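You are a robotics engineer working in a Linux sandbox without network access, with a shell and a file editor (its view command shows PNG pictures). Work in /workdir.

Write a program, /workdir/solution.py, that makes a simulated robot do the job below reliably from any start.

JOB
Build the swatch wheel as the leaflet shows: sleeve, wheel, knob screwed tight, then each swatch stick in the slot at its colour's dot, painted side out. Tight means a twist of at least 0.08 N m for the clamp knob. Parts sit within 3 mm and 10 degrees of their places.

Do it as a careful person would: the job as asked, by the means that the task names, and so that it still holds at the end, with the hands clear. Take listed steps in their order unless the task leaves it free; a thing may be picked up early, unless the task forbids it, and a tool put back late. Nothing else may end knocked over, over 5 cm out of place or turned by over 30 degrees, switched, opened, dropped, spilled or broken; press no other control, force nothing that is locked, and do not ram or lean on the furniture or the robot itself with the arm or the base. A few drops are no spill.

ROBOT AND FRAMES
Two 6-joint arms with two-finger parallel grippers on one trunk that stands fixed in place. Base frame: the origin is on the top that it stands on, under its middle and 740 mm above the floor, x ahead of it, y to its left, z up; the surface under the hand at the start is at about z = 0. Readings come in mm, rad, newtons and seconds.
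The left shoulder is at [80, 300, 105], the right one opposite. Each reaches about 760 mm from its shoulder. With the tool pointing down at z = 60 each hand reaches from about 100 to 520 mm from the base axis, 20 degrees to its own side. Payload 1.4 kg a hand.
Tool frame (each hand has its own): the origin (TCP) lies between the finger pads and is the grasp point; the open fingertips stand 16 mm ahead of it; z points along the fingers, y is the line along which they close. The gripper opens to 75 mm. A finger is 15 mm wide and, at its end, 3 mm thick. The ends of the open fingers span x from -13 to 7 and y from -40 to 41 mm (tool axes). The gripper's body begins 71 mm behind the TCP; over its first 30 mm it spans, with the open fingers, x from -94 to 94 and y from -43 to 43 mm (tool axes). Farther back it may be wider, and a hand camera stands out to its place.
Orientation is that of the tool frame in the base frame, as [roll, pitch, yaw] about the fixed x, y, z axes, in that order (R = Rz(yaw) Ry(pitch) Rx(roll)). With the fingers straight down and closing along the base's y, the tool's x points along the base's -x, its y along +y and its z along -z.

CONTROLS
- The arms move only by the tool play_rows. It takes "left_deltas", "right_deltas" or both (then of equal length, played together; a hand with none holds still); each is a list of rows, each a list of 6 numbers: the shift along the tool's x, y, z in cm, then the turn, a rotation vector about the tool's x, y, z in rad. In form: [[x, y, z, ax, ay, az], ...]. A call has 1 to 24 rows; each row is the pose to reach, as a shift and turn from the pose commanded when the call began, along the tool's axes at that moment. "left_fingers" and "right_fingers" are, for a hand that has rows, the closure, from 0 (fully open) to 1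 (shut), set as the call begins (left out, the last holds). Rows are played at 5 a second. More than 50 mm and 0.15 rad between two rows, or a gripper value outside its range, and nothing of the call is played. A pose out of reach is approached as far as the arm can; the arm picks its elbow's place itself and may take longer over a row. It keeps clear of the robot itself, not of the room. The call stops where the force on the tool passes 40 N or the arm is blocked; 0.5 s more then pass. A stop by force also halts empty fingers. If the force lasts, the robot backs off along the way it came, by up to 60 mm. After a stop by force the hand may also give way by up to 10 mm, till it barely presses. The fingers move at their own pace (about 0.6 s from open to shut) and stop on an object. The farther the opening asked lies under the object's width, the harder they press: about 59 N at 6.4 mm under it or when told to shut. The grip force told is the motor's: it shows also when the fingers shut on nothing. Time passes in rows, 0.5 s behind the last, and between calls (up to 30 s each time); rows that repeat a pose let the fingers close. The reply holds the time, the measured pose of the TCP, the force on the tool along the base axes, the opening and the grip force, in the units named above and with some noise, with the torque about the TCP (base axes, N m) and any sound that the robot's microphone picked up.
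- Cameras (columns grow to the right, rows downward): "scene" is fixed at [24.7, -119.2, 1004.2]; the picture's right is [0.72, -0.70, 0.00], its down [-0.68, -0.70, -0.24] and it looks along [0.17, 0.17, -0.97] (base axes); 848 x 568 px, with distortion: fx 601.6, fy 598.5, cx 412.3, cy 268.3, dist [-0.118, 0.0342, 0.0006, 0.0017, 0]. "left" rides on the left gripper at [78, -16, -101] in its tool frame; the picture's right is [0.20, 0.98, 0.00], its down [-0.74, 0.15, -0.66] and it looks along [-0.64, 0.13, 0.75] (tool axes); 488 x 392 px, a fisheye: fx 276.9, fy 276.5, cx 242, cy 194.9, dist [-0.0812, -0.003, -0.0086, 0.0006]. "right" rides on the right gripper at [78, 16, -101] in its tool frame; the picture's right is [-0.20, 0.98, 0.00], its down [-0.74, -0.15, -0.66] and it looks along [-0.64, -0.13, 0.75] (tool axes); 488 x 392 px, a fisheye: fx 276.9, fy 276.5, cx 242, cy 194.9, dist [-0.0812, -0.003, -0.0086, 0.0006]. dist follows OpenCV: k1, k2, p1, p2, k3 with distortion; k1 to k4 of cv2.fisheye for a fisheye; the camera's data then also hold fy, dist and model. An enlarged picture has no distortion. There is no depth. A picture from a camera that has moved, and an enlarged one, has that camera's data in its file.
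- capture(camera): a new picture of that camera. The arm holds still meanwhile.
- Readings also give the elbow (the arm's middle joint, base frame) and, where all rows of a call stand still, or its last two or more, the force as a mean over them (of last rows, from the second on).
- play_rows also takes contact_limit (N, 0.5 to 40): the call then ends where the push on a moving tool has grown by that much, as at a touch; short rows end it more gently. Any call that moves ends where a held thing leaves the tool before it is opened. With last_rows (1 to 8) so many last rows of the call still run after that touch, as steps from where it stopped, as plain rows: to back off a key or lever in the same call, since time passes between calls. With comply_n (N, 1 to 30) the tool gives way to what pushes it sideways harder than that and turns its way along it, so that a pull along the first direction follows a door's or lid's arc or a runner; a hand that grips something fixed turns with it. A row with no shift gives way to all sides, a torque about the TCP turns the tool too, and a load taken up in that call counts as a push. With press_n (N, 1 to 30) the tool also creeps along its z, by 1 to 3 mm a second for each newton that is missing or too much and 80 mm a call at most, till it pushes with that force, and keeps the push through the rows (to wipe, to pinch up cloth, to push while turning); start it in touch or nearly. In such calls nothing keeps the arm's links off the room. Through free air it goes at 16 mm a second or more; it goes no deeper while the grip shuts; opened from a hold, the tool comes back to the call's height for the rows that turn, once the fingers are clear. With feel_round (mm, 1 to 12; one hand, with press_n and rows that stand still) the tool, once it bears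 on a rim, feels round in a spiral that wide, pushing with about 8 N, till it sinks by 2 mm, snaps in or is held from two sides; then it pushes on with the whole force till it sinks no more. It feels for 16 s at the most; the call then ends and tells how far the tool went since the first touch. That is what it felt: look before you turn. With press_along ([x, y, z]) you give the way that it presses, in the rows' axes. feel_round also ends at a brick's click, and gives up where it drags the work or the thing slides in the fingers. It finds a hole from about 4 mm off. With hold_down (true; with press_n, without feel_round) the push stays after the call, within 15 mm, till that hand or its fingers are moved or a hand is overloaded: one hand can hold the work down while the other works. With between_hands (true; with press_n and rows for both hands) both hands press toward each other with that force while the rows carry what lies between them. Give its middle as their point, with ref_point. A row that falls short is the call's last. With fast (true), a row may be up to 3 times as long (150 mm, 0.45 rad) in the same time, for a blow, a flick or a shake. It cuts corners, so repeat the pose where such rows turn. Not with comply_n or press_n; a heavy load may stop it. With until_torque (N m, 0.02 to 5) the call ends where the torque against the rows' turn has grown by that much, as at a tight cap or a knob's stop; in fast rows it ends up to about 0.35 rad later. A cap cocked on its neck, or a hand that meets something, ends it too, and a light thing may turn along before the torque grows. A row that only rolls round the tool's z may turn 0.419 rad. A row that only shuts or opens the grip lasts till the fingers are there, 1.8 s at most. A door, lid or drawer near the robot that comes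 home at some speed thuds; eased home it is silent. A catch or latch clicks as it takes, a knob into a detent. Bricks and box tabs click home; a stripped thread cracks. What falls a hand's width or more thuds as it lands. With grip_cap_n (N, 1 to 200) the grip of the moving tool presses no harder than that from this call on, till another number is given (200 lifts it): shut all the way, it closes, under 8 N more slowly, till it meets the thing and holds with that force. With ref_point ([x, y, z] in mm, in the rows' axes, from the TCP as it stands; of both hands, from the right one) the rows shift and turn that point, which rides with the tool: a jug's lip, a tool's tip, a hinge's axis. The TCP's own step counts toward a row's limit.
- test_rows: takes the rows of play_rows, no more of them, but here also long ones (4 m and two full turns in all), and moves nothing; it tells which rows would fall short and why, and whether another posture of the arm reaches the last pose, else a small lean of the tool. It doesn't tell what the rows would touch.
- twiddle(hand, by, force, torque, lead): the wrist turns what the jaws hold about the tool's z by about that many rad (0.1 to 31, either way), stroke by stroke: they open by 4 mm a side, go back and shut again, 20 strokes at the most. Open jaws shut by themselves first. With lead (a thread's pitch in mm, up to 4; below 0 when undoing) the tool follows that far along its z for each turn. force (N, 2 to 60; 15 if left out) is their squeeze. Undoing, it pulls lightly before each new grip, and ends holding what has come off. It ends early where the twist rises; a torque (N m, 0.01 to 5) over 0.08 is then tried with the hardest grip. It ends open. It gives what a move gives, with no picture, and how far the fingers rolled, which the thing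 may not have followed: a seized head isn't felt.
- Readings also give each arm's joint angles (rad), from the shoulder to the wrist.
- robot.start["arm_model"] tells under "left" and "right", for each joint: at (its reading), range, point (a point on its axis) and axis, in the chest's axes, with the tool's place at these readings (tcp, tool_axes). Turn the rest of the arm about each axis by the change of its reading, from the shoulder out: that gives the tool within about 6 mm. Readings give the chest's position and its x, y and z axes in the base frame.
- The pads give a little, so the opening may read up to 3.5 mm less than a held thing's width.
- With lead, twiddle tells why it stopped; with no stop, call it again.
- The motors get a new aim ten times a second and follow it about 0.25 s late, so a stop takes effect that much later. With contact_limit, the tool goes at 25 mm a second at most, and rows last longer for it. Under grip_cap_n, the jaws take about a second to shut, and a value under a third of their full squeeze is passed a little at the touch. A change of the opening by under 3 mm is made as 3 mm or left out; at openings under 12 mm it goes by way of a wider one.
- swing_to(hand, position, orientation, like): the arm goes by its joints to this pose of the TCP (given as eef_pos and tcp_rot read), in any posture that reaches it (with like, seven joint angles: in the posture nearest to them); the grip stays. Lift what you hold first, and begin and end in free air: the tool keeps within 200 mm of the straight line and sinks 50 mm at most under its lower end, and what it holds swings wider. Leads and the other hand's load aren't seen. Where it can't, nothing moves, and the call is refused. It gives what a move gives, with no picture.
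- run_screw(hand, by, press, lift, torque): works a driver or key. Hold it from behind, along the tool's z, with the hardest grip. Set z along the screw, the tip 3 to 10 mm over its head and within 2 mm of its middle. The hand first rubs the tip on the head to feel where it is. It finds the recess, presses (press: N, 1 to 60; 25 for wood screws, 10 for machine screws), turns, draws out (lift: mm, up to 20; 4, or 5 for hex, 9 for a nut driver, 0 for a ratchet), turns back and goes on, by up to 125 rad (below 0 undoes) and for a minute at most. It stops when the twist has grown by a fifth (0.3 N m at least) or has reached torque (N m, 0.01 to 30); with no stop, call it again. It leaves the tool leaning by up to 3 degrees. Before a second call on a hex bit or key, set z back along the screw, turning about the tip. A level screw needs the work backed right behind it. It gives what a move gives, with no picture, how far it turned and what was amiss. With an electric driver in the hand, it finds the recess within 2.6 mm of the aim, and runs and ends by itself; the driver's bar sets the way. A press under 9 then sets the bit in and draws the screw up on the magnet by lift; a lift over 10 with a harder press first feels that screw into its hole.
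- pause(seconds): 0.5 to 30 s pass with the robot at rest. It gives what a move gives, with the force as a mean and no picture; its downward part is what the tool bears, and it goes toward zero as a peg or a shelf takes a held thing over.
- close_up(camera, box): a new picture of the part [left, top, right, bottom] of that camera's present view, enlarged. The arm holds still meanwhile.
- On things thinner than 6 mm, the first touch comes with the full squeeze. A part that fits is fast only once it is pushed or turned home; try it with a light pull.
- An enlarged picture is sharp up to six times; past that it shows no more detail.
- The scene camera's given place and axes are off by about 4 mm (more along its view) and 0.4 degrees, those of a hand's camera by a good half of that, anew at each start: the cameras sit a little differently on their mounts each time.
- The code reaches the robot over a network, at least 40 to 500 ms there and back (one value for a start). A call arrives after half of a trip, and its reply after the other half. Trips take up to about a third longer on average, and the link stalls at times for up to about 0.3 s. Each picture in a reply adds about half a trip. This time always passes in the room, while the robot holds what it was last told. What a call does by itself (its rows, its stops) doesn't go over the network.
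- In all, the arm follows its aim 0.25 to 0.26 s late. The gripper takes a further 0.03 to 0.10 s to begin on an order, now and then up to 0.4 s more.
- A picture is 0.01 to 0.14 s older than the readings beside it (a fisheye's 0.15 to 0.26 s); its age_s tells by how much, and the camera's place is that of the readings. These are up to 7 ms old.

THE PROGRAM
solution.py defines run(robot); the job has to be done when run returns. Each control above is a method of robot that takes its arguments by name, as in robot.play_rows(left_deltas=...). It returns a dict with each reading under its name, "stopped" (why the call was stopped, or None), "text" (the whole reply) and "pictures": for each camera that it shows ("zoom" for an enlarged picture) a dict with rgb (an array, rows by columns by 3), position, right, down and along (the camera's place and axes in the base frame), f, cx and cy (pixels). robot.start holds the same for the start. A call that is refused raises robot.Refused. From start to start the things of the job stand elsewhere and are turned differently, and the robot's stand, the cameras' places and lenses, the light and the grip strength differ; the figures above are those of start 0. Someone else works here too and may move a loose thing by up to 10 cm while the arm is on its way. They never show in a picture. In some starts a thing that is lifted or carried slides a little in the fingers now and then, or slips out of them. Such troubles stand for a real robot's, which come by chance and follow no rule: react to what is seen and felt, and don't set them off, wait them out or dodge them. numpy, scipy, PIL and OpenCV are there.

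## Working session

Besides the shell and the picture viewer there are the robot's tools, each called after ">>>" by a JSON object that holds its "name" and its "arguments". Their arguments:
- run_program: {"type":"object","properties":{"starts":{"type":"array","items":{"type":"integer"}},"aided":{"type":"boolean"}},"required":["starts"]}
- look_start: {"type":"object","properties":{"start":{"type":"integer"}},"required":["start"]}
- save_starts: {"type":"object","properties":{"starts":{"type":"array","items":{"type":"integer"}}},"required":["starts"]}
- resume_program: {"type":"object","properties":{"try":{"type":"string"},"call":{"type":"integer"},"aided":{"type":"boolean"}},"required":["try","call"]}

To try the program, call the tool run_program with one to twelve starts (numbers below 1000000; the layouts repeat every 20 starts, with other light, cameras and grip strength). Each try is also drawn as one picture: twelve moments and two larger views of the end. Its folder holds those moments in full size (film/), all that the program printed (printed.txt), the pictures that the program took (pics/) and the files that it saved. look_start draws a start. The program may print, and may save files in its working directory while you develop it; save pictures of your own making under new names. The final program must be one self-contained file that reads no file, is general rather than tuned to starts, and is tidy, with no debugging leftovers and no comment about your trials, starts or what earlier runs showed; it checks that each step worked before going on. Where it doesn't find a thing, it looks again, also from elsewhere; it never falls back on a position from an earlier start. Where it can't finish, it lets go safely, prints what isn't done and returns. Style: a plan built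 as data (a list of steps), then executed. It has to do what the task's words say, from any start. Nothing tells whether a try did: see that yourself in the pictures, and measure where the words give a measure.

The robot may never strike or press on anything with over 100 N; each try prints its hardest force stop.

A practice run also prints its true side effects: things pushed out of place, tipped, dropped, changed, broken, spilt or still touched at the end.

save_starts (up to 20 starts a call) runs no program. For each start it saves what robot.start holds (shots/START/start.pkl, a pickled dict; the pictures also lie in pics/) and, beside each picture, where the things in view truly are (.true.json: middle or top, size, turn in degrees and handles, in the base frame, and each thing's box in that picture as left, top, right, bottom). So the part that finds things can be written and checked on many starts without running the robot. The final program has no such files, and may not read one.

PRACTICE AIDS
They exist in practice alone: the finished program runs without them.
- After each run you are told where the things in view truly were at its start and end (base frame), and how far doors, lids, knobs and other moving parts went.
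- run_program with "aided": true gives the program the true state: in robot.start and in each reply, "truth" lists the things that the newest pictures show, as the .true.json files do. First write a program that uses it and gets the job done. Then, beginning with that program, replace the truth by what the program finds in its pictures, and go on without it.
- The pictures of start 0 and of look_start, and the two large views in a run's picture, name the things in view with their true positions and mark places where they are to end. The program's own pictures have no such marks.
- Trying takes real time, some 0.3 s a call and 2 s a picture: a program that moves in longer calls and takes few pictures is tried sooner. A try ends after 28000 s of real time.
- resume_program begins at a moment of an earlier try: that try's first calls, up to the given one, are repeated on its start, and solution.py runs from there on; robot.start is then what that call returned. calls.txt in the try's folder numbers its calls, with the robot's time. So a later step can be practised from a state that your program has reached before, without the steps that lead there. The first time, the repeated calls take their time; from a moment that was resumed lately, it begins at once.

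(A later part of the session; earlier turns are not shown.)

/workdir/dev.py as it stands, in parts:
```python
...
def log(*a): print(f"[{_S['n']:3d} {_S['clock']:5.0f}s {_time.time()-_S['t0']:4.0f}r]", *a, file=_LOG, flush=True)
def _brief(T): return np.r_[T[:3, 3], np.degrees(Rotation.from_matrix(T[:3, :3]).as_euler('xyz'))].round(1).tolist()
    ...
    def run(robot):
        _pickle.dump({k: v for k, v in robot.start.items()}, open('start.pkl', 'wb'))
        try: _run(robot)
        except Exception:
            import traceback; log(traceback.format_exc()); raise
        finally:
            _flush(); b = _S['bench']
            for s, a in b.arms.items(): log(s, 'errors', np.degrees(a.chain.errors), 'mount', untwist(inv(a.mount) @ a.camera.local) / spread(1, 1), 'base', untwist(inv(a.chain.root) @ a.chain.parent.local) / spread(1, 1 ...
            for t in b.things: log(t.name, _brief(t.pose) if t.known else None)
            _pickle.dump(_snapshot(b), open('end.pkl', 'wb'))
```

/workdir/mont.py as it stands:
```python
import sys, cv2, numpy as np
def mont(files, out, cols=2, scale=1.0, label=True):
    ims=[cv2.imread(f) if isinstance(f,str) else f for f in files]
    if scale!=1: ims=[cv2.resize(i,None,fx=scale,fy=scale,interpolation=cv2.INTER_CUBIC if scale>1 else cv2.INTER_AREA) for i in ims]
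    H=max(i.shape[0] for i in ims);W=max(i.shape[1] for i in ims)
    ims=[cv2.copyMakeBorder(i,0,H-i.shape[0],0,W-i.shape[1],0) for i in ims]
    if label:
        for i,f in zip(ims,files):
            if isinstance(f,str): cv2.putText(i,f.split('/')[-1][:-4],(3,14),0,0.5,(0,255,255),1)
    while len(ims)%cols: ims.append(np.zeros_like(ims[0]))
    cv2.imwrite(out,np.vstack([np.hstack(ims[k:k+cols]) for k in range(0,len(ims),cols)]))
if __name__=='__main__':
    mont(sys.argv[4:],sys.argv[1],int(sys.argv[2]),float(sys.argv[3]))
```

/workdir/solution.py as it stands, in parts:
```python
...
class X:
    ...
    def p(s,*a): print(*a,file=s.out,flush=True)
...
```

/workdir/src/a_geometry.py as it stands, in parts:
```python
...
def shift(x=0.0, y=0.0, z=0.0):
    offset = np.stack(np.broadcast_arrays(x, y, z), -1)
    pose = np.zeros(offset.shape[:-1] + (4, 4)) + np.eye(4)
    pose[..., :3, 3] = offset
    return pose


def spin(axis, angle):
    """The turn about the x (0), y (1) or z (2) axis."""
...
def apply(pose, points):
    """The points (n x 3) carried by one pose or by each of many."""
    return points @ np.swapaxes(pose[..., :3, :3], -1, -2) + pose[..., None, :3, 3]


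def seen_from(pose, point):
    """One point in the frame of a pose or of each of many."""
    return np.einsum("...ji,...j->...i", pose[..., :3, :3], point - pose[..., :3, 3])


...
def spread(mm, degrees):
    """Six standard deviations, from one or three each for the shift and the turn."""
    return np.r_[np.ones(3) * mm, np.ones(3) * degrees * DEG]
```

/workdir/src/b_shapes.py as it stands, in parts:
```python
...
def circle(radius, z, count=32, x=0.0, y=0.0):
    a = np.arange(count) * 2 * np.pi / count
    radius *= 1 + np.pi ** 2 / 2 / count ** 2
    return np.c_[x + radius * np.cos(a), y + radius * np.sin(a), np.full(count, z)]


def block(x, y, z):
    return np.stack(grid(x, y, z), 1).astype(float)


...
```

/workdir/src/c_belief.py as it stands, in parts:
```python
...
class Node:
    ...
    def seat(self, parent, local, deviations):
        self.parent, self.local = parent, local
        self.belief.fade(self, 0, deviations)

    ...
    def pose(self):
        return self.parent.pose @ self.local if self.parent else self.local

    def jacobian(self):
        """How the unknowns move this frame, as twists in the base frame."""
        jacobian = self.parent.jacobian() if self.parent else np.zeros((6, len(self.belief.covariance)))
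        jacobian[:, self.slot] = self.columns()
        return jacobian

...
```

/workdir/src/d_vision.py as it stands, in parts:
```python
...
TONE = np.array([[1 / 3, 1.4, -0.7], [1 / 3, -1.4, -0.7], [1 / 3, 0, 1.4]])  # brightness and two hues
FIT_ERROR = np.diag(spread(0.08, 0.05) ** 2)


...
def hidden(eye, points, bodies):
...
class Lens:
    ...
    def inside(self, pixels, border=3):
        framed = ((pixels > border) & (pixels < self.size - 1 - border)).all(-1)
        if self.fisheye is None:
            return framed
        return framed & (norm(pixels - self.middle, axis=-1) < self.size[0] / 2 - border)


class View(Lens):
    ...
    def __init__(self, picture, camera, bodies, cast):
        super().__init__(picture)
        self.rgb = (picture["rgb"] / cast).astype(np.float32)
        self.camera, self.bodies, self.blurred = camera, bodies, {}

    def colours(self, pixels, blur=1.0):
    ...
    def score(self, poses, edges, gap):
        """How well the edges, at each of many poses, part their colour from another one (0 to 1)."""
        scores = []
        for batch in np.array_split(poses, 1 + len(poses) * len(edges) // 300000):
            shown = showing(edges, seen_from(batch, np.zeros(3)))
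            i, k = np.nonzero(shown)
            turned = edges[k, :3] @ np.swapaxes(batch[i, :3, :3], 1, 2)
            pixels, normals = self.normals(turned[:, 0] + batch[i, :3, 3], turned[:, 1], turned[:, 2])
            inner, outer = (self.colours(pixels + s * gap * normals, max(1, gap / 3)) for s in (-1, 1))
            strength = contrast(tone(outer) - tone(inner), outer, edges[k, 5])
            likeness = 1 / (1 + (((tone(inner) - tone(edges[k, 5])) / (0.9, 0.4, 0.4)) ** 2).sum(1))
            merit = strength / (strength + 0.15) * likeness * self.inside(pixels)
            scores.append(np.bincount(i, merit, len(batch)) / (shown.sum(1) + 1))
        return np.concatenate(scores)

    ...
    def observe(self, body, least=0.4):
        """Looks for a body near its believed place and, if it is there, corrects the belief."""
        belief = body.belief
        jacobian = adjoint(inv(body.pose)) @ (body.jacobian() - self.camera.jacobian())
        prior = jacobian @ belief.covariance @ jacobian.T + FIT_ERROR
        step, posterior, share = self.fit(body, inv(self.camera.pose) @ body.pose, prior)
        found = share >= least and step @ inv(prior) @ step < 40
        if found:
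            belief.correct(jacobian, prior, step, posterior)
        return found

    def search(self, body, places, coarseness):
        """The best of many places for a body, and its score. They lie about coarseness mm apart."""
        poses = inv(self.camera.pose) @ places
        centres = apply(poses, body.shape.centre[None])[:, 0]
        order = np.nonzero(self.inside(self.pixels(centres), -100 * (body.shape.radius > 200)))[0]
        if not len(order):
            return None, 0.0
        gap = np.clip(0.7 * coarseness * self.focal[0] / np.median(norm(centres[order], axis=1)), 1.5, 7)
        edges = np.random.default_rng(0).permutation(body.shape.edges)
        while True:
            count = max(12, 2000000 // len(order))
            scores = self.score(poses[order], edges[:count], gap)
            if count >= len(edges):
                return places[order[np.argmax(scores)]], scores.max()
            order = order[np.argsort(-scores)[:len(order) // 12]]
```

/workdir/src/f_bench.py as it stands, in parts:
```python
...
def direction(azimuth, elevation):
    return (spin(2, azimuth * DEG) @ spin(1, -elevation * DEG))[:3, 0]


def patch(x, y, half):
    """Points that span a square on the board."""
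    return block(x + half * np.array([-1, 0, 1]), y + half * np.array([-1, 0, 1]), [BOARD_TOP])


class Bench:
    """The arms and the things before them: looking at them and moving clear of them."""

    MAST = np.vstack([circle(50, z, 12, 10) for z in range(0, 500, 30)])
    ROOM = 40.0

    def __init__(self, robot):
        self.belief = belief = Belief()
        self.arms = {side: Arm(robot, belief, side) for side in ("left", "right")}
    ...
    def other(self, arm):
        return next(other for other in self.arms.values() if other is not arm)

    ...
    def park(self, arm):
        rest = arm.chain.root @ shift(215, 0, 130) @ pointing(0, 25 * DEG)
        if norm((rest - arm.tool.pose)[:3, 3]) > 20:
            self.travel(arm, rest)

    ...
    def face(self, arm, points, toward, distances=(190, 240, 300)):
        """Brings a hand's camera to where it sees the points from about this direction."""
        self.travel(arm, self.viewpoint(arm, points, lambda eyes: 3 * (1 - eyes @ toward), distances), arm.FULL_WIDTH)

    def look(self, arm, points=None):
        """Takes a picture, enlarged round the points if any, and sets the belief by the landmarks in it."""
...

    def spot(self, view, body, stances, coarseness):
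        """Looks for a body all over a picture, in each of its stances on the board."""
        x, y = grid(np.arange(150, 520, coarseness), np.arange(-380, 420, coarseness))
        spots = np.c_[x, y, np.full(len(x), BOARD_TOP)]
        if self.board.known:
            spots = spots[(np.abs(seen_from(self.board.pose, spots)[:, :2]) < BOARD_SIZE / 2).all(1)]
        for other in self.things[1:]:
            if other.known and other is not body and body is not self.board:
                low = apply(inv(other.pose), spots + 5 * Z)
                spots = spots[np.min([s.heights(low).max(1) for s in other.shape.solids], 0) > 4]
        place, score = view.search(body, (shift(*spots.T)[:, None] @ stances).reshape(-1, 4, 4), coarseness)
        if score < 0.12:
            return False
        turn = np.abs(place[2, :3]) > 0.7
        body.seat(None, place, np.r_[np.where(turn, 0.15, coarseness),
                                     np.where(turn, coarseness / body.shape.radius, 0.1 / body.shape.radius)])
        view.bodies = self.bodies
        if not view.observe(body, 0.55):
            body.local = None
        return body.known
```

View /workdir/view/a.png

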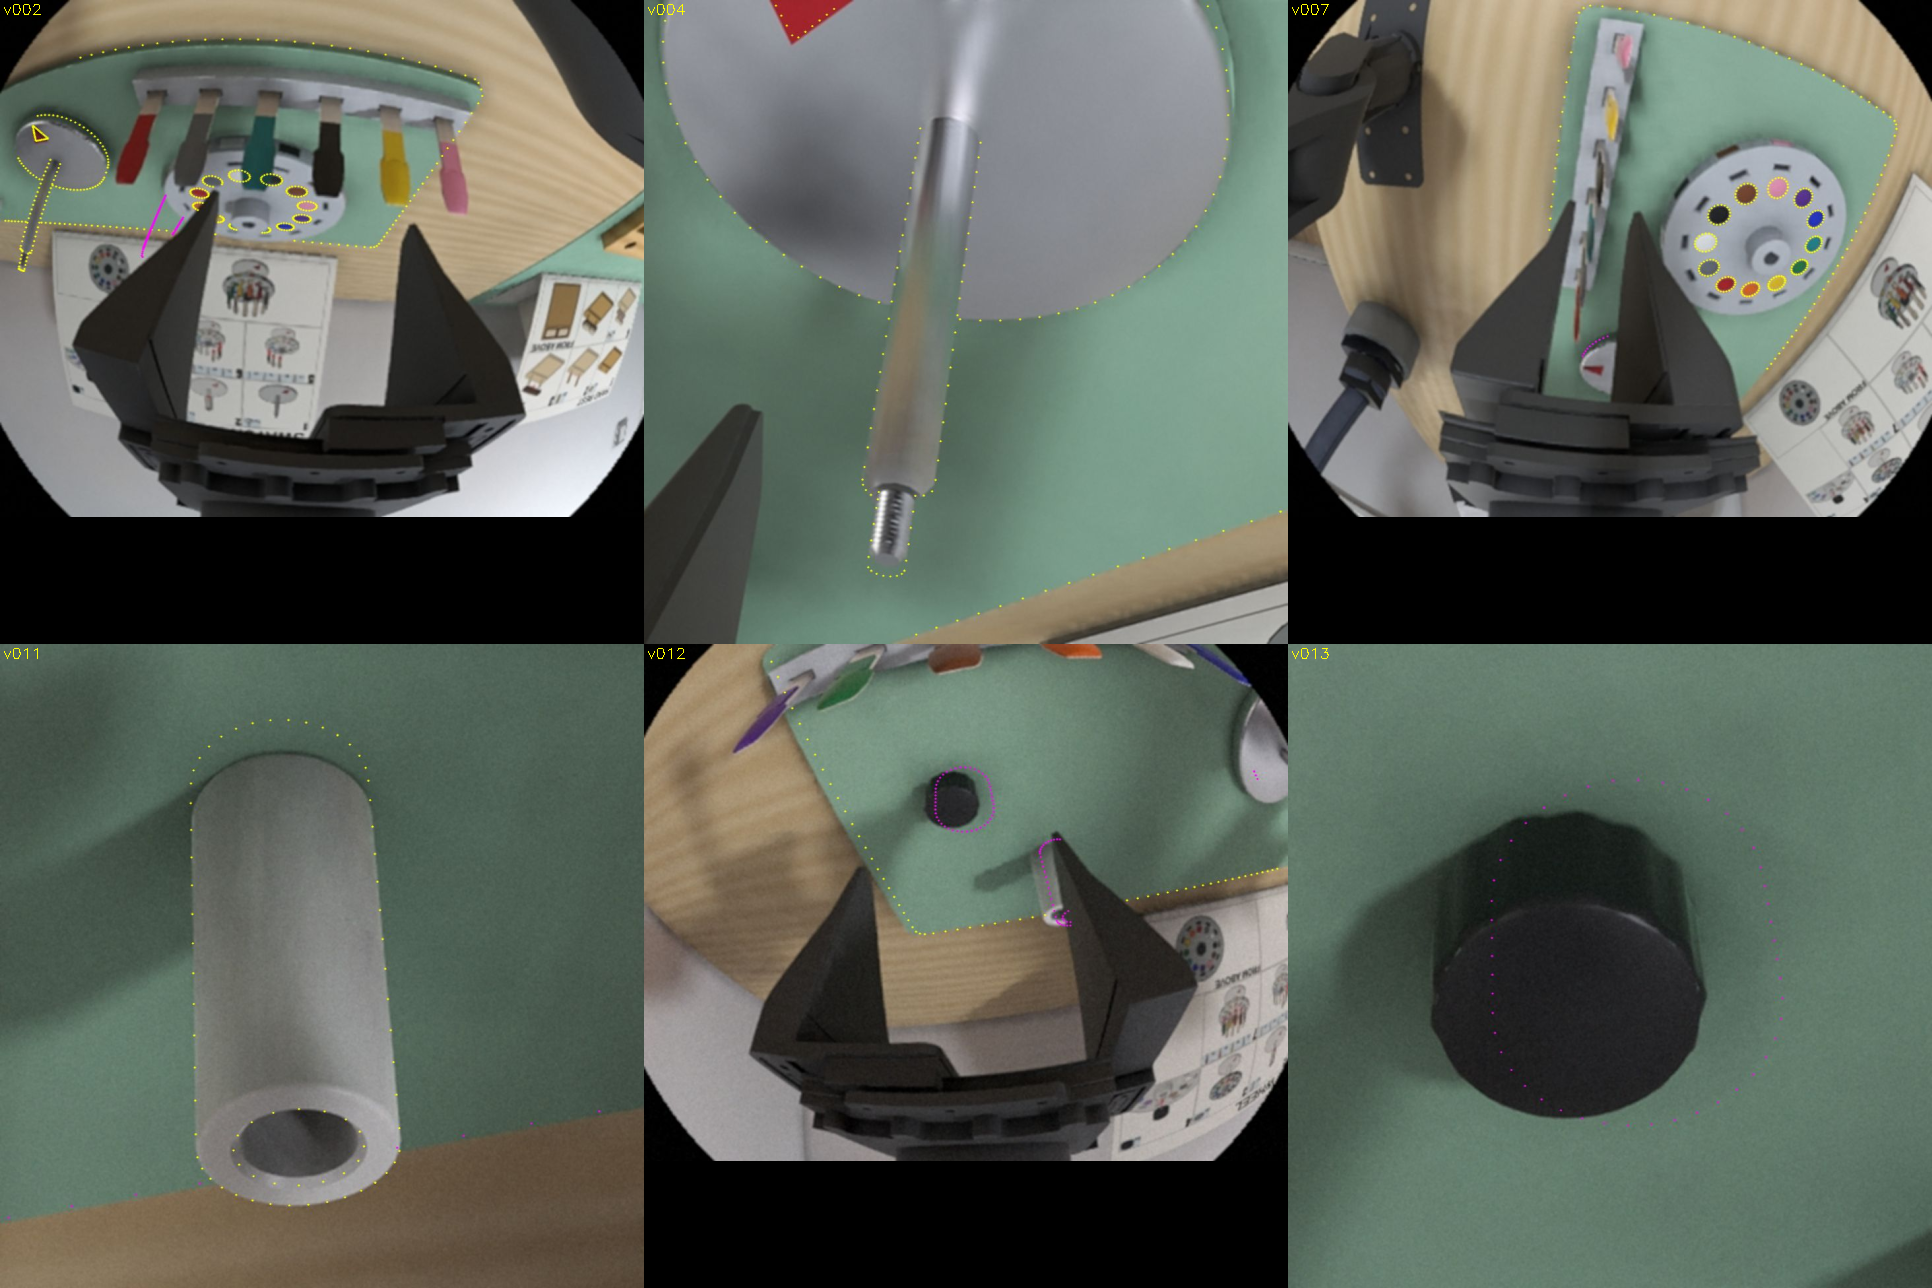

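```bash
cd /workdir; python3 - <<'EOF'
s=open('src/d_vision.py').read()
s=s.replace("FIT_ERROR = np.diag(spread(0.08, 0.05) ** 2)\n","")
s=s.replace("""        prior = jacobian @ belief.covariance @ jacobian.T + FIT_ERROR
""","""        misfit = 0.15 / body.shape.radius  # how far the model's own size and turn may be off
        ray = np.r_[seen_from(body.pose, self.camera.pose[:3, 3]), 0, 0, 0] * misfit
        prior = (jacobian @ belief.covariance @ jacobian.T + np.outer(ray, ray)
                 + np.diag(spread(0.1, misfit / DEG) ** 2))
""")
s=s.replace("self.camera, self.bodies, self.blurred = camera, bodies, {}","self.camera, self.bodies, self.blurred = camera, bodies, {}\n        self.free = np.ones(self.rgb.shape[:2], np.uint8)")
s=s.replace("""            merit = strength / (strength + 0.15) * likeness * self.inside(pixels)
""","""            column, row = np.clip(pixels, 0, self.size - 1).astype(int).T
            merit = strength / (strength + 0.15) * likeness * self.inside(pixels) * self.free[row, column]
""")
s=s.replace('''    def search(self, body, places, coarseness):''','''    def blank(self, bodies):
        """Leaves what these bodies cover, and nothing else, out of the scores."""
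        self.free[:] = 1
        for body in bodies:
            for solid in body.shape.solids:
                points = apply(inv(self.camera.pose) @ body.pose, solid.points)
                if points[:, 2].min() > 10:
                    outline = cv2.convexHull(self.pixels(points).astype(np.int32))
                    cv2.fillConvexPoly(self.free, outline, 0)

    def search(self, body, places, coarseness):''')
s=s.replace("count = max(12, 2000000 // len(order))","count = max(12, 1200000 // len(order))")
open('src/d_vision.py','w').write(s)
s=open('src/f_bench.py').read()
s=s.replace("""        place, score = view.search(body, (shift(*spots.T)[:, None] @ stances).reshape(-1, 4, 4), coarseness)
""","""        view.blank(b for b in self.bodies if b is not body and b is not self.board)
        place, score = view.search(body, (shift(*spots.T)[:, None] @ stances).reshape(-1, 4, 4), coarseness)
        view.blank([])
""")
s=s.replace("""    def spot(self, view, body, stances, coarseness):
        \"\"\"Looks for a body all over a picture, in each of its stances on the board.\"\"\"
""","""    def spot(self, view, body):
        \"\"\"Looks for a body all over a picture, in each of its stances on the board.\"\"\"
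        stances, coarseness = STANCES.get(body.name, STANCES["stick"])
""")
s=s.replace('''class Bench:''','''def turns(step, first=0, last=360):
    return spin(2, np.arange(first, last, step) * DEG)


STANCES = {  # how each thing may rest on the board, and the step of the search for it
    "board": (turns(3, -90, 90), 12), "foot": (turns(15), 6), "rack": (turns(4, 92, 270), 5),
    "wheel": (turns(10), 7), "sleeve": (turns(360), 3), "knob": (turns(360), 3),
    "stick": (turns(10) @ shift(37, 0, 1.5) @ spin(1, -90 * DEG), 4)}


class Bench:''')
open('src/f_bench.py','w').write(s)
EOF
cat > src/g_job.py <<'EOF'

# --------------------------------------------------------------------------------------------- job

LOOKOUTS = [  # hand, middle of the view, azimuth and elevation of the eye, what is looked for
    ("left", (340, 210), 170, 62, ("wheel", "board")),
    ("left", (290, 110), 110, 62, ("foot",)),
    ("left", (240, 230), 240, 70, ("rack",)),
    ("right", (320, 130), 250, 55, ("wheel", "foot")),
    ("right", (350, -170), 180, 62, ("sleeve", "knob")),
    ("right", (240, -170), 120, 70, ("rack",)),
]


class Job:
    def __init__(self, robot):
        self.bench = Bench(robot)

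    def balance(self, arm, view):
        """Learns a camera's colour cast from the bare plastic of the wheel."""
        wheel = self.bench.wheel
        points = apply(wheel.pose, circle(31, DISC_TOP, 48))
        pixels = view.pixels(apply(inv(arm.camera.pose), points))
        clear = view.inside(pixels) & ~hidden(arm.camera.pose[:3, 3], points, view.bodies)
        if clear.sum() > 15:
            arm.cast = arm.cast * np.median(view.colours(pixels[clear]), axis=0) / PLASTIC

    def sweep(self, side, middle, azimuth, elevation, names):
        bench = self.bench
        arm = bench.arms[side]
        bench.park(bench.other(arm))
        bench.face(arm, patch(*middle, 70), direction(azimuth, elevation), (260, 320, 380))
        view = bench.look(arm)
        for name in names:
            body = next((b for b in bench.things if b.name == name and not b.known), None)
            if body:
                bench.spot(view, body)
        if bench.wheel.known and "wheel" in names:
            self.balance(arm, view)

EOF
cat > ex1.py <<'EOF'
def run(robot):
    job = Job(robot); b = job.bench
    for l in LOOKOUTS: job.sweep(*l)
    def see(side, pts, az, el, dist=(170, 210, 260), wide=True):
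        arm = b.arms[side]
        try:
            b.park(b.other(arm)); b.face(arm, pts, direction(az, el), dist)
        except Setback as e: log('setback', e); return
        if wide: b.look(arm)
        b.look(arm, pts)
    for rack in b.racks:
        for s in RACK_SLOTS:
            st = next(p for p in list(b.parts.values())[3:] if not p.known); st.seat(rack, s, spread(0.3, 2))
    P = b.parts
    for az, el in ((200, 35), (270, 50), (140, 60)):
        see('right', P['sleeve'].points, az, el); see('right', P['knob'].points, az, el)
    for side, az, el in (('right', 240, 30), ('right', 200, 65), ('left', 120, 25), ('left', 170, 50), ('left', 60, 45)):
        see(side, b.foot.points, az, el); b.look(b.arms[side], apply(b.foot.pose, rod(12, 80, 112)))
    for az, el in ((200, 65), (280, 40), (130, 35)): see('left', b.wheel.points, az, el)
    for side, rack, y in (('left', 0, 50), ('right', 1, -50)):
        for az, el in ((180, 30), (220, 45), (90, 45), (270, 45), (20, 50)):
            see(side, apply(b.racks[rack].pose, block((-5, 5), (y - 40, y + 40), (0, 40, 75))), az, el)
EOF
cat > build.sh <<'EOF'
#!/bin/bash
# build.sh [extra.py]: dev build;  build.sh final: clean build
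cd /workdir
if [ "$1" = final ]; then cat src/*.py | cat -s > /dev/null; python3 - <<'PY'
import glob,re
s=''.join(open(f).read() for f in sorted(glob.glob('src/*.py')))
s=re.sub(r'\n{4,}','\n\n\n',s).rstrip()+'\n'
open('solution.py','w').write(s)
PY
else cat src/*.py $1 dev.py > solution.py; fi
python3 -c "import ast;ast.parse(open('solution.py').read())"; wc -l solution.py
EOF
chmod +x build.sh; ./build.sh ex1.py
```

```text
1081 solution.py
```

>>> {"name": "run_program", "arguments": {"starts": [5,12]}}

```text
start 5: the program crashed; ended at 38 s after 16 calls; force stops 0; side effects: none; picture: runs/008_start5/film.png
truly, at the start (base frame, mm): spacer sleeve middle [387.0, -165.0, 33.0], turned -94.0 degrees; slotted wheel middle [357.0, 208.0, 25.0], turned -20.0 degrees; red swatch stick middle [227.0, 152.0, 45.0], turned -90.0 degrees; orange swatch stick middle [227.0, -160.0, 45.0], turned -90.0 degrees; yellow swatch stick middle [227.0, 288.0, 45.0], turned -90.0 degrees; green swatch stick middle [227.0, -228.0, 45.0], turned -90.0 degrees; teal swatch stick middle [227.0, 220.0, 45.0], turned -90.0 degrees; blue swatch stick middle [227.0, -92.0, 45.0], turned -90.0 degrees; purple swatch stick middle [227.0, -262.0, 45.0], turned -90.0 degrees; pink swatch stick middle [227.0, 322.0, 45.0], turned -90.0 degrees; brown swatch stick middle [227.0, -194.0, 45.0], turned -90.0 degrees; black swatch stick middle [227.0, 254.0, 45.0], turned -90.0 degrees; white swatch stick middle [227.0, -126.0, 45.0], turned -90.0 degrees; grey swatch stick middle [227.0, 186.0, 45.0], turned -90.0 degrees; clamp knob middle [322.0, -215.0, 17.0], turned -174.0 degrees; swatch wheel leaflet middle [600.0, 96.0, 133.0], turned -92.0 degrees
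truly, at the end (base frame, mm): spacer sleeve middle [387.0, -165.0, 33.0], turned -94.0 degrees; slotted wheel middle [357.0, 208.0, 25.0], turned -20.0 degrees; red swatch stick middle [227.0, 152.0, 45.0], turned -90.0 degrees; orange swatch stick middle [227.0, -160.0, 45.0], turned -90.0 degrees; yellow swatch stick middle [227.0, 288.0, 45.0], turned -90.0 degrees; green swatch stick middle [227.0, -228.0, 45.0], turned -90.0 degrees; teal swatch stick middle [227.0, 220.0, 45.0], turned -90.0 degrees; blue swatch stick middle [227.0, -92.0, 45.0], turned -90.0 degrees; purple swatch stick middle [227.0, -262.0, 45.0], turned -90.0 degrees; pink swatch stick middle [227.0, 322.0, 45.0], turned -90.0 degrees; brown swatch stick middle [227.0, -194.0, 45.0], turned -90.0 degrees; black swatch stick middle [227.0, 254.0, 45.0], turned -90.0 degrees; white swatch stick middle [227.0, -126.0, 45.0], turned -90.0 degrees; grey swatch stick middle [227.0, 186.0, 45.0], turned -90.0 degrees; clamp knob middle [322.0, -215.0, 17.0], turned -174.0 degrees; swatch wheel foot middle [295.0, 30.0, 63.0], turned -90.0 degrees
Traceback (most recent call last):
  File "solution.py", line 1074, in run
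    try: _run(robot)
         ~~~~^^^^^^^
  File "solution.py", line 990, in run
    see('right', P['sleeve'].points, az, el); see('right', P['knob'].points, az, el)
    ~~~^^^^^^^^^^^^^^^^^^^^^^^^^^^^^^^^^^^^^
  File "solution.py", line 981, in see
    b.park(b.other(arm)); b.face(arm, pts, direction(az, el), dist)
                          ~~~~~~^^^^^^^^^^^^^^^^^^^^^^^^^^^^^^^^^^^
  File "solution.py", line 894, in face
    self.travel(arm, self.viewpoint(arm, points, lambda eyes: 3 * (1 - eyes @ toward), distances), arm.FULL_WIDTH)
                     ~~~~~~~~~~~~~~^^^^^^^^^^^^^^^^^^^^^^^^^^^^^^^^^^^^^^^^^^^^^^^^^^^^^^^^^^^^^^
  File "solution.py", line 877, in viewpoint
    obstacles = np.vstack([self.obstacles(arm), *avoid])
                           ~~~~~~~~~~~~~~^^^^^
  File "solution.py", line 798, in obstacles
    return np.vstack([self.stand] + [b.points for b in bodies])
                                     ^^^^^^^^
  File "solution.py", line 324, in points
    return apply(self.pose, self.shape.points)
                 ^^^^^^^^^
  File "solution.py", line 295, in pose
    return self.parent.pose @ self.local if self.parent else self.local
           ~~~~~~~~~~~~~~~~~^~~~~~~~~~~~
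ValueError: matmul: Input operand 0 does not have enough dimensions (has 0, gufunc core with signature (n?,k),(k,m?)->(n?,m?) requires 1)

During handling of the above exception, another exception occurred:

Traceback (most recent call last):
  File "solution.py", line 1080, in run
    for t in b.things: log(t.name, _brief(t.pose) if t.known else None)
                                          ^^^^^^
  File "solution.py", line 295, in pose
    return self.parent.pose @ self.local if self.parent else self.local
           ~~~~~~~~~~~~~~~~~^~~~~~~~~~~~
ValueError: matmul: Input operand 0 does not have enough dimensions (has 0, gufunc core with signature (n?,k),(k,m?)->(n?,m?) requires 1)

start 12: the program crashed; ended at 37 s after 16 calls; force stops 0; side effects: none; picture: runs/008_start12/film.png
truly, at the start (base frame, mm): spacer sleeve middle [337.0, -147.0, 33.0], turned -51.0 degrees; slotted wheel middle [331.0, 244.0, 25.0], turned -102.0 degrees; red swatch stick middle [227.0, 152.0, 45.0], turned -90.0 degrees; orange swatch stick middle [227.0, -160.0, 45.0], turned -90.0 degrees; yellow swatch stick middle [227.0, 288.0, 45.0], turned -90.0 degrees; green swatch stick middle [227.0, -228.0, 45.0], turned -90.0 degrees; teal swatch stick middle [227.0, 220.0, 45.0], turned -90.0 degrees; blue swatch stick middle [227.0, -92.0, 45.0], turned -90.0 degrees; purple swatch stick middle [227.0, -262.0, 45.0], turned -90.0 degrees; pink swatch stick middle [227.0, 322.0, 45.0], turned -90.0 degrees; brown swatch stick middle [227.0, -194.0, 45.0], turned -90.0 degrees; black swatch stick middle [227.0, 254.0, 45.0], turned -90.0 degrees; white swatch stick middle [227.0, -126.0, 45.0], turned -90.0 degrees; grey swatch stick middle [227.0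, 186.0, 45.0], turned -90.0 degrees; clamp knob middle [360.0, -205.0, 17.0], turned -90.0 degrees; swatch wheel leaflet middle [589.0, 105.0, 133.0], turned -92.0 degrees
truly, at the end (base frame, mm): spacer sleeve middle [337.0, -147.0, 33.0], turned -51.0 degrees; slotted wheel middle [331.0, 244.0, 25.0], turned -102.0 degrees; red swatch stick middle [227.0, 152.0, 45.0], turned -90.0 degrees; orange swatch stick middle [227.0, -160.0, 45.0], turned -90.0 degrees; yellow swatch stick middle [227.0, 288.0, 45.0], turned -90.0 degrees; green swatch stick middle [227.0, -228.0, 45.0], turned -90.0 degrees; teal swatch stick middle [227.0, 220.0, 45.0], turned -90.0 degrees; blue swatch stick middle [227.0, -92.0, 45.0], turned -90.0 degrees; purple swatch stick middle [227.0, -262.0, 45.0], turned -90.0 degrees; pink swatch stick middle [227.0, 322.0, 45.0], turned -90.0 degrees; brown swatch stick middle [227.0, -194.0, 45.0], turned -90.0 degrees; black swatch stick middle [227.0, 254.0, 45.0], turned -90.0 degrees; white swatch stick middle [227.0, -126.0, 45.0], turned -90.0 degrees; grey swatch stick middle [227.0, 186.0, 45.0], turned -90.0 degrees; clamp knob middle [360.0, -205.0, 17.0], turned -90.0 degrees; swatch wheel foot middle [295.0, 30.0, 63.0], turned -90.0 degrees
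Traceback (most recent call last):
  File "solution.py", line 1074, in run
    try: _run(robot)
         ~~~~^^^^^^^
  File "solution.py", line 990, in run
    see('right', P['sleeve'].points, az, el); see('right', P['knob'].points, az, el)
    ~~~^^^^^^^^^^^^^^^^^^^^^^^^^^^^^^^^^^^^^
  File "solution.py", line 981, in see
    b.park(b.other(arm)); b.face(arm, pts, direction(az, el), dist)
                          ~~~~~~^^^^^^^^^^^^^^^^^^^^^^^^^^^^^^^^^^^
  File "solution.py", line 894, in face
    self.travel(arm, self.viewpoint(arm, points, lambda eyes: 3 * (1 - eyes @ toward), distances), arm.FULL_WIDTH)
                     ~~~~~~~~~~~~~~^^^^^^^^^^^^^^^^^^^^^^^^^^^^^^^^^^^^^^^^^^^^^^^^^^^^^^^^^^^^^^
  File "solution.py", line 877, in viewpoint
    obstacles = np.vstack([self.obstacles(arm), *avoid])
                           ~~~~~~~~~~~~~~^^^^^
  File "solution.py", line 798, in obstacles
    return np.vstack([self.stand] + [b.points for b in bodies])
                                     ^^^^^^^^
  File "solution.py", line 324, in points
    return apply(self.pose, self.shape.points)
                 ^^^^^^^^^
  File "solution.py", line 295, in pose
    return self.parent.pose @ self.local if self.parent else self.local
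           ~~~~~~~~~~~~~~~~~^~~~~~~~~~~~
ValueError: matmul: Input operand 0 does not have enough dimensions (has 0, gufunc core with signature (n?,k),(k,m?)->(n?,m?) requires 1)

During handling of the above exception, another exception occurred:

Traceback (most recent call last):
  File "solution.py", line 1080, in run
    for t in b.things: log(t.name, _brief(t.pose) if t.known else None)
                                          ^^^^^^
  File "solution.py", line 295, in pose
    return self.parent.pose @ self.local if self.parent else self.local
           ~~~~~~~~~~~~~~~~~^~~~~~~~~~~~
ValueError: matmul: Input operand 0 does not have enough dimensions (has 0, gufunc core with signature (n?,k),(k,m?)->(n?,m?) requires 1)
```

```bash
cd /workdir; python3 - <<'EOF'
s=open('dev.py').read()
s=s.replace("import traceback; log(traceback.format_exc()); raise","import traceback; log(traceback.format_exc()); print('CRASH', traceback.format_exc().strip().split('\\n')[-1][:200])")
s=s.replace("for t in b.things: log(t.name, _brief(t.pose) if t.known else None)","for t in b.things: log(t.name, _brief(t.pose) if t.known and (t.parent is None or t.parent.local is not None) else None)")
open('dev.py','w').write(s)
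EOF
cut -c1-170 runs/008_start5/log.txt | head -48; python3 mont.py view/a.png 3 0.66 runs/008_start5/v*.jpg
```

```text
[  1     1s    2r] r swing 0 [394.9, -295.1, 121.4, 179.6, -1.8, 180.0] w 75.0 F [0.3, 0.0, -0.8] 
[  2     4s    5r] r play_ 10 [273.8, -301.6, 232.6, 180.0, 24.6, -179.9] w 75.0 F [0.8, 0.0, 1.6] 
[  3     5s    6r] l swing 0 [395.4, 295.3, 113.7, -179.6, -1.0, -179.8] w 75.0 F [-0.4, -0.6, 0.6] 
[  4     8s    9r] l play_ 11 [252.0, 228.0, 189.1, -179.7, 17.6, 165.2] w 75.0 F [2.2, 0.6, 1.2] 
[  5     8s   12r] left capture 
[  5     8s   18r]       search wheel 219420 score 0.44 [367.0, 194.0, 8.0, 0.0, 0.0, 70.0] 6.3s
[  5     8s   19r]       ok   wheel n 240 share 0.95 chi 6.4 step [-0.84  5.36  5.4  -1.91  1.84  1.88] sd [0.21 0.84 0.91 0.36 0.38 0.23]
[  5     8s   22r]       search board 124620 score 0.38 [330.0, 16.0, 8.0, 0.0, 0.0, 0.0] 3.0s
[  5     8s   22r]       ok   board n 109 share 0.96 chi 0.9 step [ 2.46  5.39  0.58 -0.21  0.18  0.09] sd [0.49 0.58 0.93 0.12 0.33 0.15]
[  6    18s   31r] l play_ 12 [285.3, 166.8, 141.0, -179.6, 17.6, 90.9] w 75.0 F [-0.9, 0.3, -0.4] 
[  7    18s   35r] left capture 
[  7    18s   35r]       ok   wheel n 208 share 0.96 chi 6.2 step [-3.    6.8  -2.4   0.41 -0.14 -0.25] sd [0.16 0.31 0.51 0.32 0.26 0.14]
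[  7    18s   35r]       ok   board n 98 share 0.92 chi 8.6 step [-1.23  0.3   0.43 -0.41  0.05 -0.31] sd [0.29 0.51 0.52 0.07 0.19 0.06]
[  7    18s   36r]       search foot 95136 score 0.49 [288.0, 16.0, 8.0, 0.0, 0.0, 0.0] 1.0s
[  7    18s   37r]       ok   foot n 168 share 0.78 chi 2.9 step [-0.55  5.01 -0.43 -0.1  -0.24  4.33] sd [0.14 0.91 0.53 0.15 0.11 0.87]
[  8    23s   42r] l play_ 15 [206.7, 223.9, 149.1, -179.7, 10.3, 179.2] w 75.0 F [1.9, 0.3, 1.5] 
[  9    23s   45r] left capture 
[  9    23s   45r]       ok   wheel n 197 share 0.96 chi 31.1 step [ 4.25  1.97  0.25 -0.12 -0.04  0.71] sd [0.29 0.64 0.6  0.19 0.17 0.15]
[  9    23s   45r]       ok   foot n 168 share 0.60 chi 33.5 step [ 2.45  0.3   1.53 -0.59  0.04  0.38] sd [0.5  0.57 0.58 0.15 0.15 0.51]
[  9    23s   45r]       ok   board n 102 share 0.83 chi 11.4 step [-0.48  0.04  0.06 -0.07 -0.01  0.19] sd [0.4  0.37 0.49 0.07 0.14 0.08]
[  9    23s   50r]       search rack 237015 score 0.49 [225.0, 230.0, 8.0, 0.0, 0.0, 180.0] 5.4s
[  9    23s   51r]       FAIL rack n 158 share 0.27 chi 1.1 step [-2.22  4.24  0.01 -0.   -0.01 -1.7 ] sd [0.35 0.3  0.58 0.13 0.16 0.14]
[ 10    28s   56r] l play_ 5 [274.6, 300.4, 233.5, 180.0, 24.8, -179.5] w 75.0 F [-1.5, -1.8, -2.8] 
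[ 11    31s   61r] r play_ 15 [318.7, 73.3, 143.9, -179.8, 17.8, -90.9] w 75.0 F [-4.0, -5.2, -3.4] 
[ 12    31s   64r] right capture 
[ 12    31s   64r]       ok   wheel n 235 share 0.97 chi 12.7 step [ 9.23  5.23 -8.35  0.73  1.33  3.09] sd [1.03 0.19 0.8  0.3  0.29 0.23]
[ 12    31s   64r]       ok   foot n 87 share 0.80 chi 7.1 step [ 1.92  1.61 -1.57  0.13 -0.23  0.16] sd [0.13 0.46 0.77 0.11 0.09 0.54]
[ 12    31s   65r]       ok   board n 85 share 0.91 chi 13.1 step [-0.29 -1.38  1.63 -0.35  0.26  0.14] sd [0.21 0.55 0.45 0.08 0.1  0.08]
[ 13    35s   69r] r play_ 12 [319.2, -172.5, 149.3, 179.8, 9.7, -164.1] w 75.0 F [1.9, 1.6, 1.8] 
[ 14    35s   71r] right capture 
[ 14    35s   71r]       ok   wheel n 119 share 0.96 chi 14.2 step [-1.57 -9.29 -7.38 -0.01  0.65 -0.08] sd [1.76 0.32 0.99 0.3  0.2  0.18]
[ 14    35s   71r]       ok   foot n 160 share 0.75 chi 35.0 step [-1.8   2.53 -0.7   0.05 -0.32 -0.26] sd [0.4  0.75 0.62 0.16 0.13 0.49]
[ 14    35s   71r]       ok   board n 88 share 0.73 chi 7.5 step [-0.16  0.21 -0.58  0.22  0.14 -0.22] sd [0.39 0.83 0.54 0.08 0.14 0.09]
[ 14    35s   72r]       search sleeve 14630 score 0.52 [384.0, -173.0, 8.0, 0.0, 0.0, 0.0] 0.5s
[ 14    35s   72r]       ok   sleeve n 72 share 0.91 chi 0.6 step [ 0.4  -1.52  0.67 -0.15  0.09 -0.32] sd [1.03 0.21 1.27 0.26 0.35 6.31]
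[ 14    35s   72r]       search knob 14573 score 0.52 [318.0, -224.0, 8.0, 0.0, 0.0, 0.0] 0.3s
[ 14    35s   72r]       ok   knob n 32 share 1.00 chi 0.5 step [-0.35  0.72 -0.8   0.01 -0.17 -3.92] sd [0.93 0.35 2.04 0.56 0.62 9.48]
[ 15    38s   76r] r play_ 5 [210.0, -165.0, 149.1, 179.7, 10.1, 179.9] w 75.0 F [2.8, -0.4, 1.8] 
[ 16    38s   77r] right capture 
[ 16    38s   77r]       ok   wheel n 120 share 0.99 chi 3.3 step [-1.51 -1.52 -1.93 -0.02  0.16 -0.15] sd [1.23 0.52 0.7  0.21 0.17 0.17]
[ 16    38s   78r]       ok   foot n 170 share 0.65 chi 2.3 step [ 0.46  0.85 -0.19 -0.09 -0.06  0.05] sd [0.71 0.54 0.64 0.14 0.15 0.46]
[ 16    38s   78r]       ok   board n 106 share 0.95 chi 17.8 step [-1.4  -2.64  1.57  0.02  0.3  -0.08] sd [0.29 0.37 0.35 0.07 0.12 0.07]
[ 16    38s   83r]       search rack 234270 score 0.50 [225.0, -180.0, 8.0, 0.0, 0.0, 180.0] 5.8s
[ 16    38s   84r]       ok   rack n 158 share 0.57 chi 0.8 step [ 2.66  2.13 -0.34 -0.03  0.02 -0.87] sd [0.44 0.19 0.48 0.12 0.15 0.11]
[ 16    38s   84r] Traceback (most recent call last):
  File "solution.py", line 1074, in run
    try: _run(robot)
         ~~~~^^^^^^^
```

View /workdir/view/a.png

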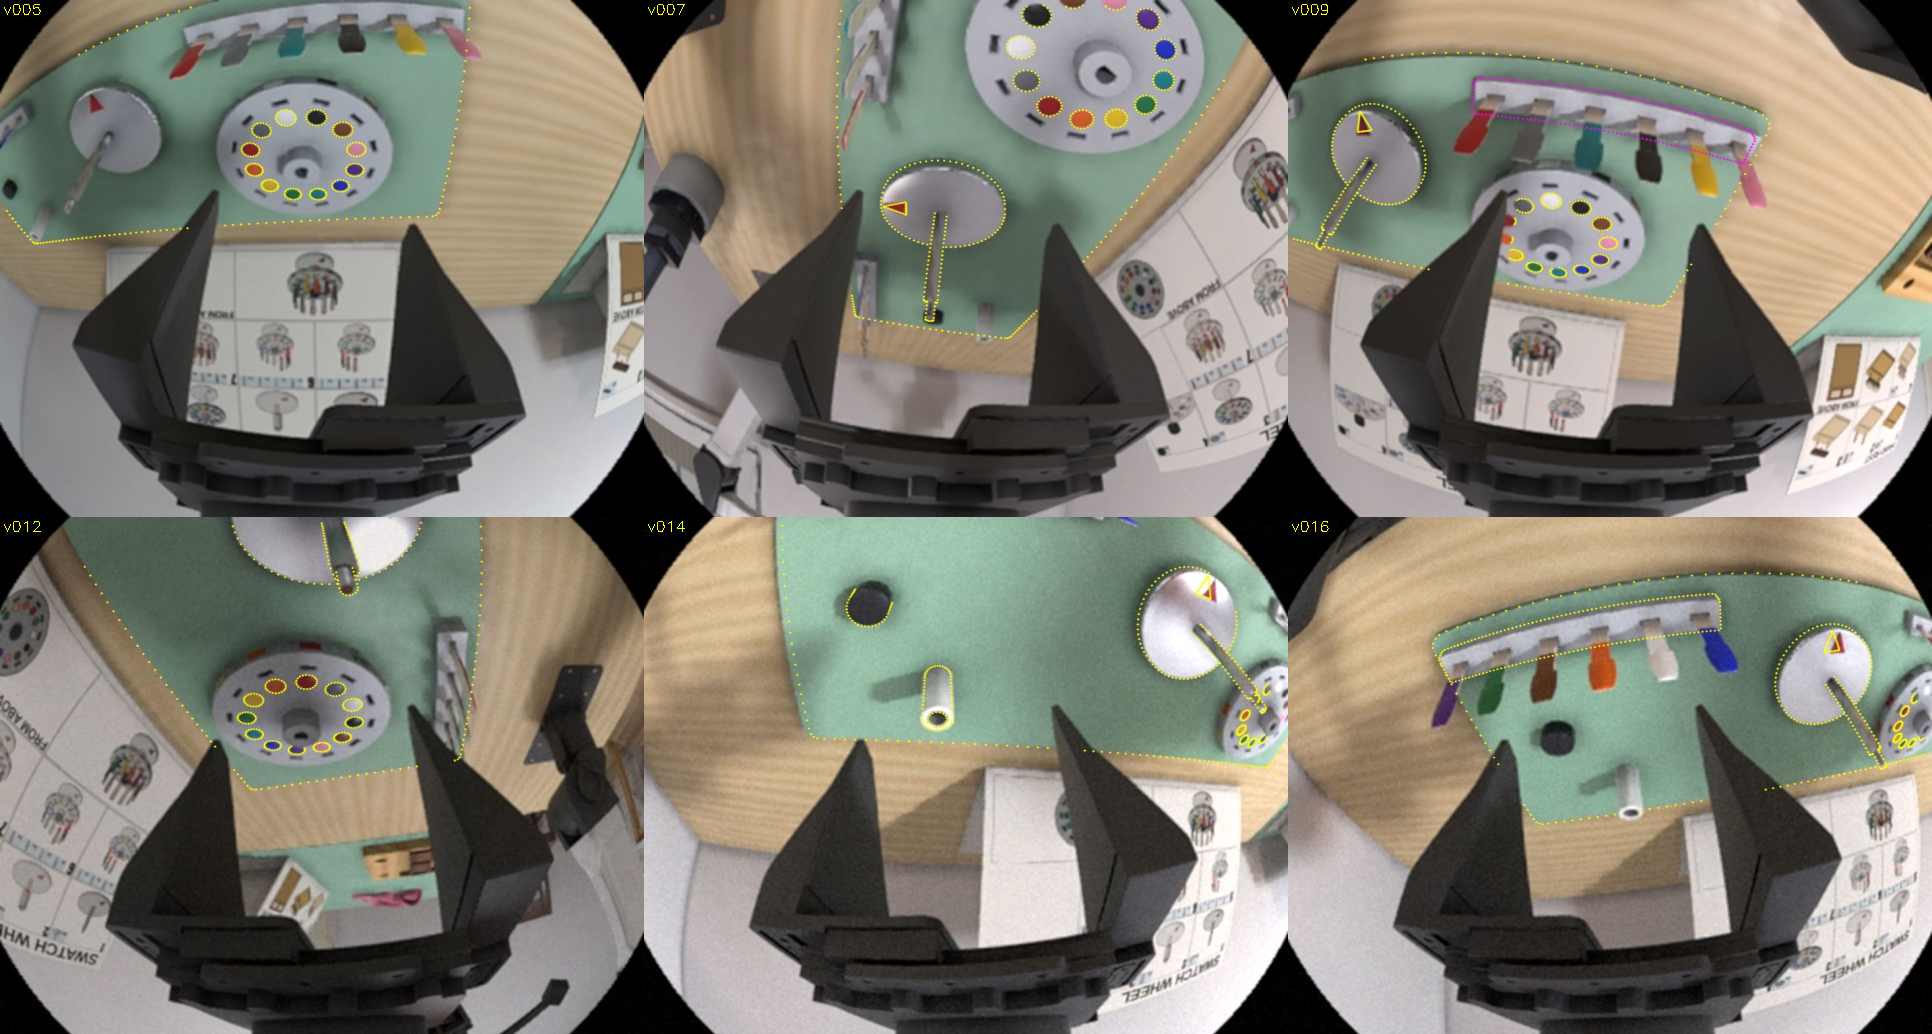

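```bash
cd /workdir; python3 - <<'EOF'
s=open('ex1.py').read()
s=s.replace("    for l in LOOKOUTS: job.sweep(*l)\n","""    for l in LOOKOUTS: job.sweep(*l[:4], [n for n in l[4] if n != 'rack'])
    for rack, y in zip(b.racks, (207, -207)): rack.seat(b.board, shift(-103, y) @ spin(2, np.pi), spread(1.0, 0.3))
""")
open('ex1.py','w').write(s)
EOF
./build.sh ex1.py
```

```text
1082 solution.py
```

>>> {"name": "run_program", "arguments": {"starts": [5,12]}}

```text
start 5: the program ran to its end; ended at 148 s after 96 calls; force stops 0; side effects: none; picture: runs/009_start5/film.png
truly, at the start (base frame, mm): spacer sleeve middle [387.0, -165.0, 33.0], turned -94.0 degrees; slotted wheel middle [357.0, 208.0, 25.0], turned -20.0 degrees; red swatch stick middle [227.0, 152.0, 45.0], turned -90.0 degrees; orange swatch stick middle [227.0, -160.0, 45.0], turned -90.0 degrees; yellow swatch stick middle [227.0, 288.0, 45.0], turned -90.0 degrees; green swatch stick middle [227.0, -228.0, 45.0], turned -90.0 degrees; teal swatch stick middle [227.0, 220.0, 45.0], turned -90.0 degrees; blue swatch stick middle [227.0, -92.0, 45.0], turned -90.0 degrees; purple swatch stick middle [227.0, -262.0, 45.0], turned -90.0 degrees; pink swatch stick middle [227.0, 322.0, 45.0], turned -90.0 degrees; brown swatch stick middle [227.0, -194.0, 45.0], turned -90.0 degrees; black swatch stick middle [227.0, 254.0, 45.0], turned -90.0 degrees; white swatch stick middle [227.0, -126.0, 45.0], turned -90.0 degrees; grey swatch stick middle [227.0, 186.0, 45.0], turned -90.0 degrees; clamp knob middle [322.0, -215.0, 17.0], turned -174.0 degrees; swatch wheel leaflet middle [600.0, 96.0, 133.0], turned -92.0 degrees
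truly, at the end (base frame, mm): spacer sleeve middle [387.0, -165.0, 33.0], turned -94.0 degrees; slotted wheel middle [357.0, 208.0, 25.0], turned -20.0 degrees; red swatch stick middle [227.0, 152.0, 45.0], turned -90.0 degrees; orange swatch stick middle [227.0, -160.0, 45.0], turned -90.0 degrees; yellow swatch stick middle [227.0, 288.0, 45.0], turned -90.0 degrees; green swatch stick middle [227.0, -228.0, 45.0], turned -90.0 degrees; teal swatch stick middle [227.0, 220.0, 45.0], turned -90.0 degrees; blue swatch stick middle [227.0, -92.0, 45.0], turned -90.0 degrees; purple swatch stick middle [227.0, -262.0, 45.0], turned -90.0 degrees; pink swatch stick middle [227.0, 322.0, 45.0], turned -90.0 degrees; brown swatch stick middle [227.0, -194.0, 45.0], turned -90.0 degrees; black swatch stick middle [227.0, 254.0, 45.0], turned -90.0 degrees; white swatch stick middle [227.0, -126.0, 45.0], turned -90.0 degrees; grey swatch stick middle [227.0, 186.0, 45.0], turned -90.0 degrees; clamp knob middle [322.0, -215.0, 17.0], turned -174.0 degrees; swatch wheel foot middle [295.0, 30.0, 63.0], turned -90.0 degrees

start 12: the program ran to its end; ended at 146 s after 97 calls; force stops 0; side effects: none; picture: runs/009_start12/film.png
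truly, at the start (base frame, mm): spacer sleeve middle [337.0, -147.0, 33.0], turned -51.0 degrees; slotted wheel middle [331.0, 244.0, 25.0], turned -102.0 degrees; red swatch stick middle [227.0, 152.0, 45.0], turned -90.0 degrees; orange swatch stick middle [227.0, -160.0, 45.0], turned -90.0 degrees; yellow swatch stick middle [227.0, 288.0, 45.0], turned -90.0 degrees; green swatch stick middle [227.0, -228.0, 45.0], turned -90.0 degrees; teal swatch stick middle [227.0, 220.0, 45.0], turned -90.0 degrees; blue swatch stick middle [227.0, -92.0, 45.0], turned -90.0 degrees; purple swatch stick middle [227.0, -262.0, 45.0], turned -90.0 degrees; pink swatch stick middle [227.0, 322.0, 45.0], turned -90.0 degrees; brown swatch stick middle [227.0, -194.0, 45.0], turned -90.0 degrees; black swatch stick middle [227.0, 254.0, 45.0], turned -90.0 degrees; white swatch stick middle [227.0, -126.0, 45.0], turned -90.0 degrees; grey swatch stick middle [227.0, 186.0, 45.0], turned -90.0 degrees; clamp knob middle [360.0, -205.0, 17.0], turned -90.0 degrees; swatch wheel leaflet middle [589.0, 105.0, 133.0], turned -92.0 degrees
truly, at the end (base frame, mm): spacer sleeve middle [337.0, -147.0, 33.0], turned -51.0 degrees; slotted wheel middle [331.0, 244.0, 25.0], turned -102.0 degrees; red swatch stick middle [227.0, 152.0, 45.0], turned -90.0 degrees; orange swatch stick middle [227.0, -160.0, 45.0], turned -90.0 degrees; yellow swatch stick middle [227.0, 288.0, 45.0], turned -90.0 degrees; green swatch stick middle [227.0, -228.0, 45.0], turned -90.0 degrees; teal swatch stick middle [227.0, 220.0, 45.0], turned -90.0 degrees; blue swatch stick middle [227.0, -92.0, 45.0], turned -90.0 degrees; pink swatch stick middle [227.0, 322.0, 45.0], turned -90.0 degrees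; brown swatch stick middle [227.0, -194.0, 45.0], turned -90.0 degrees; black swatch stick middle [227.0, 254.0, 45.0], turned -90.0 degrees; white swatch stick middle [227.0, -126.0, 45.0], turned -90.0 degrees; grey swatch stick middle [227.0, 186.0, 45.0], turned -90.0 degrees; clamp knob middle [360.0, -205.0, 17.0], turned -90.0 degrees; swatch wheel foot middle [295.0, 30.0, 63.0], turned -90.0 degrees; green parts board middle [330.0, 30.0, 10.0], turned -90.0 degrees
```

```bash
cd /workdir; P=runs/009_start12/pics; ls $P/*zoom.png | wc -l; python3 mont.py view/a.png 5 0.8 $(ls $P/*zoom.png | sed -n '1,4p;7,8p;11,12p;14p;17,18p;20,28p')
```

```text
29
```

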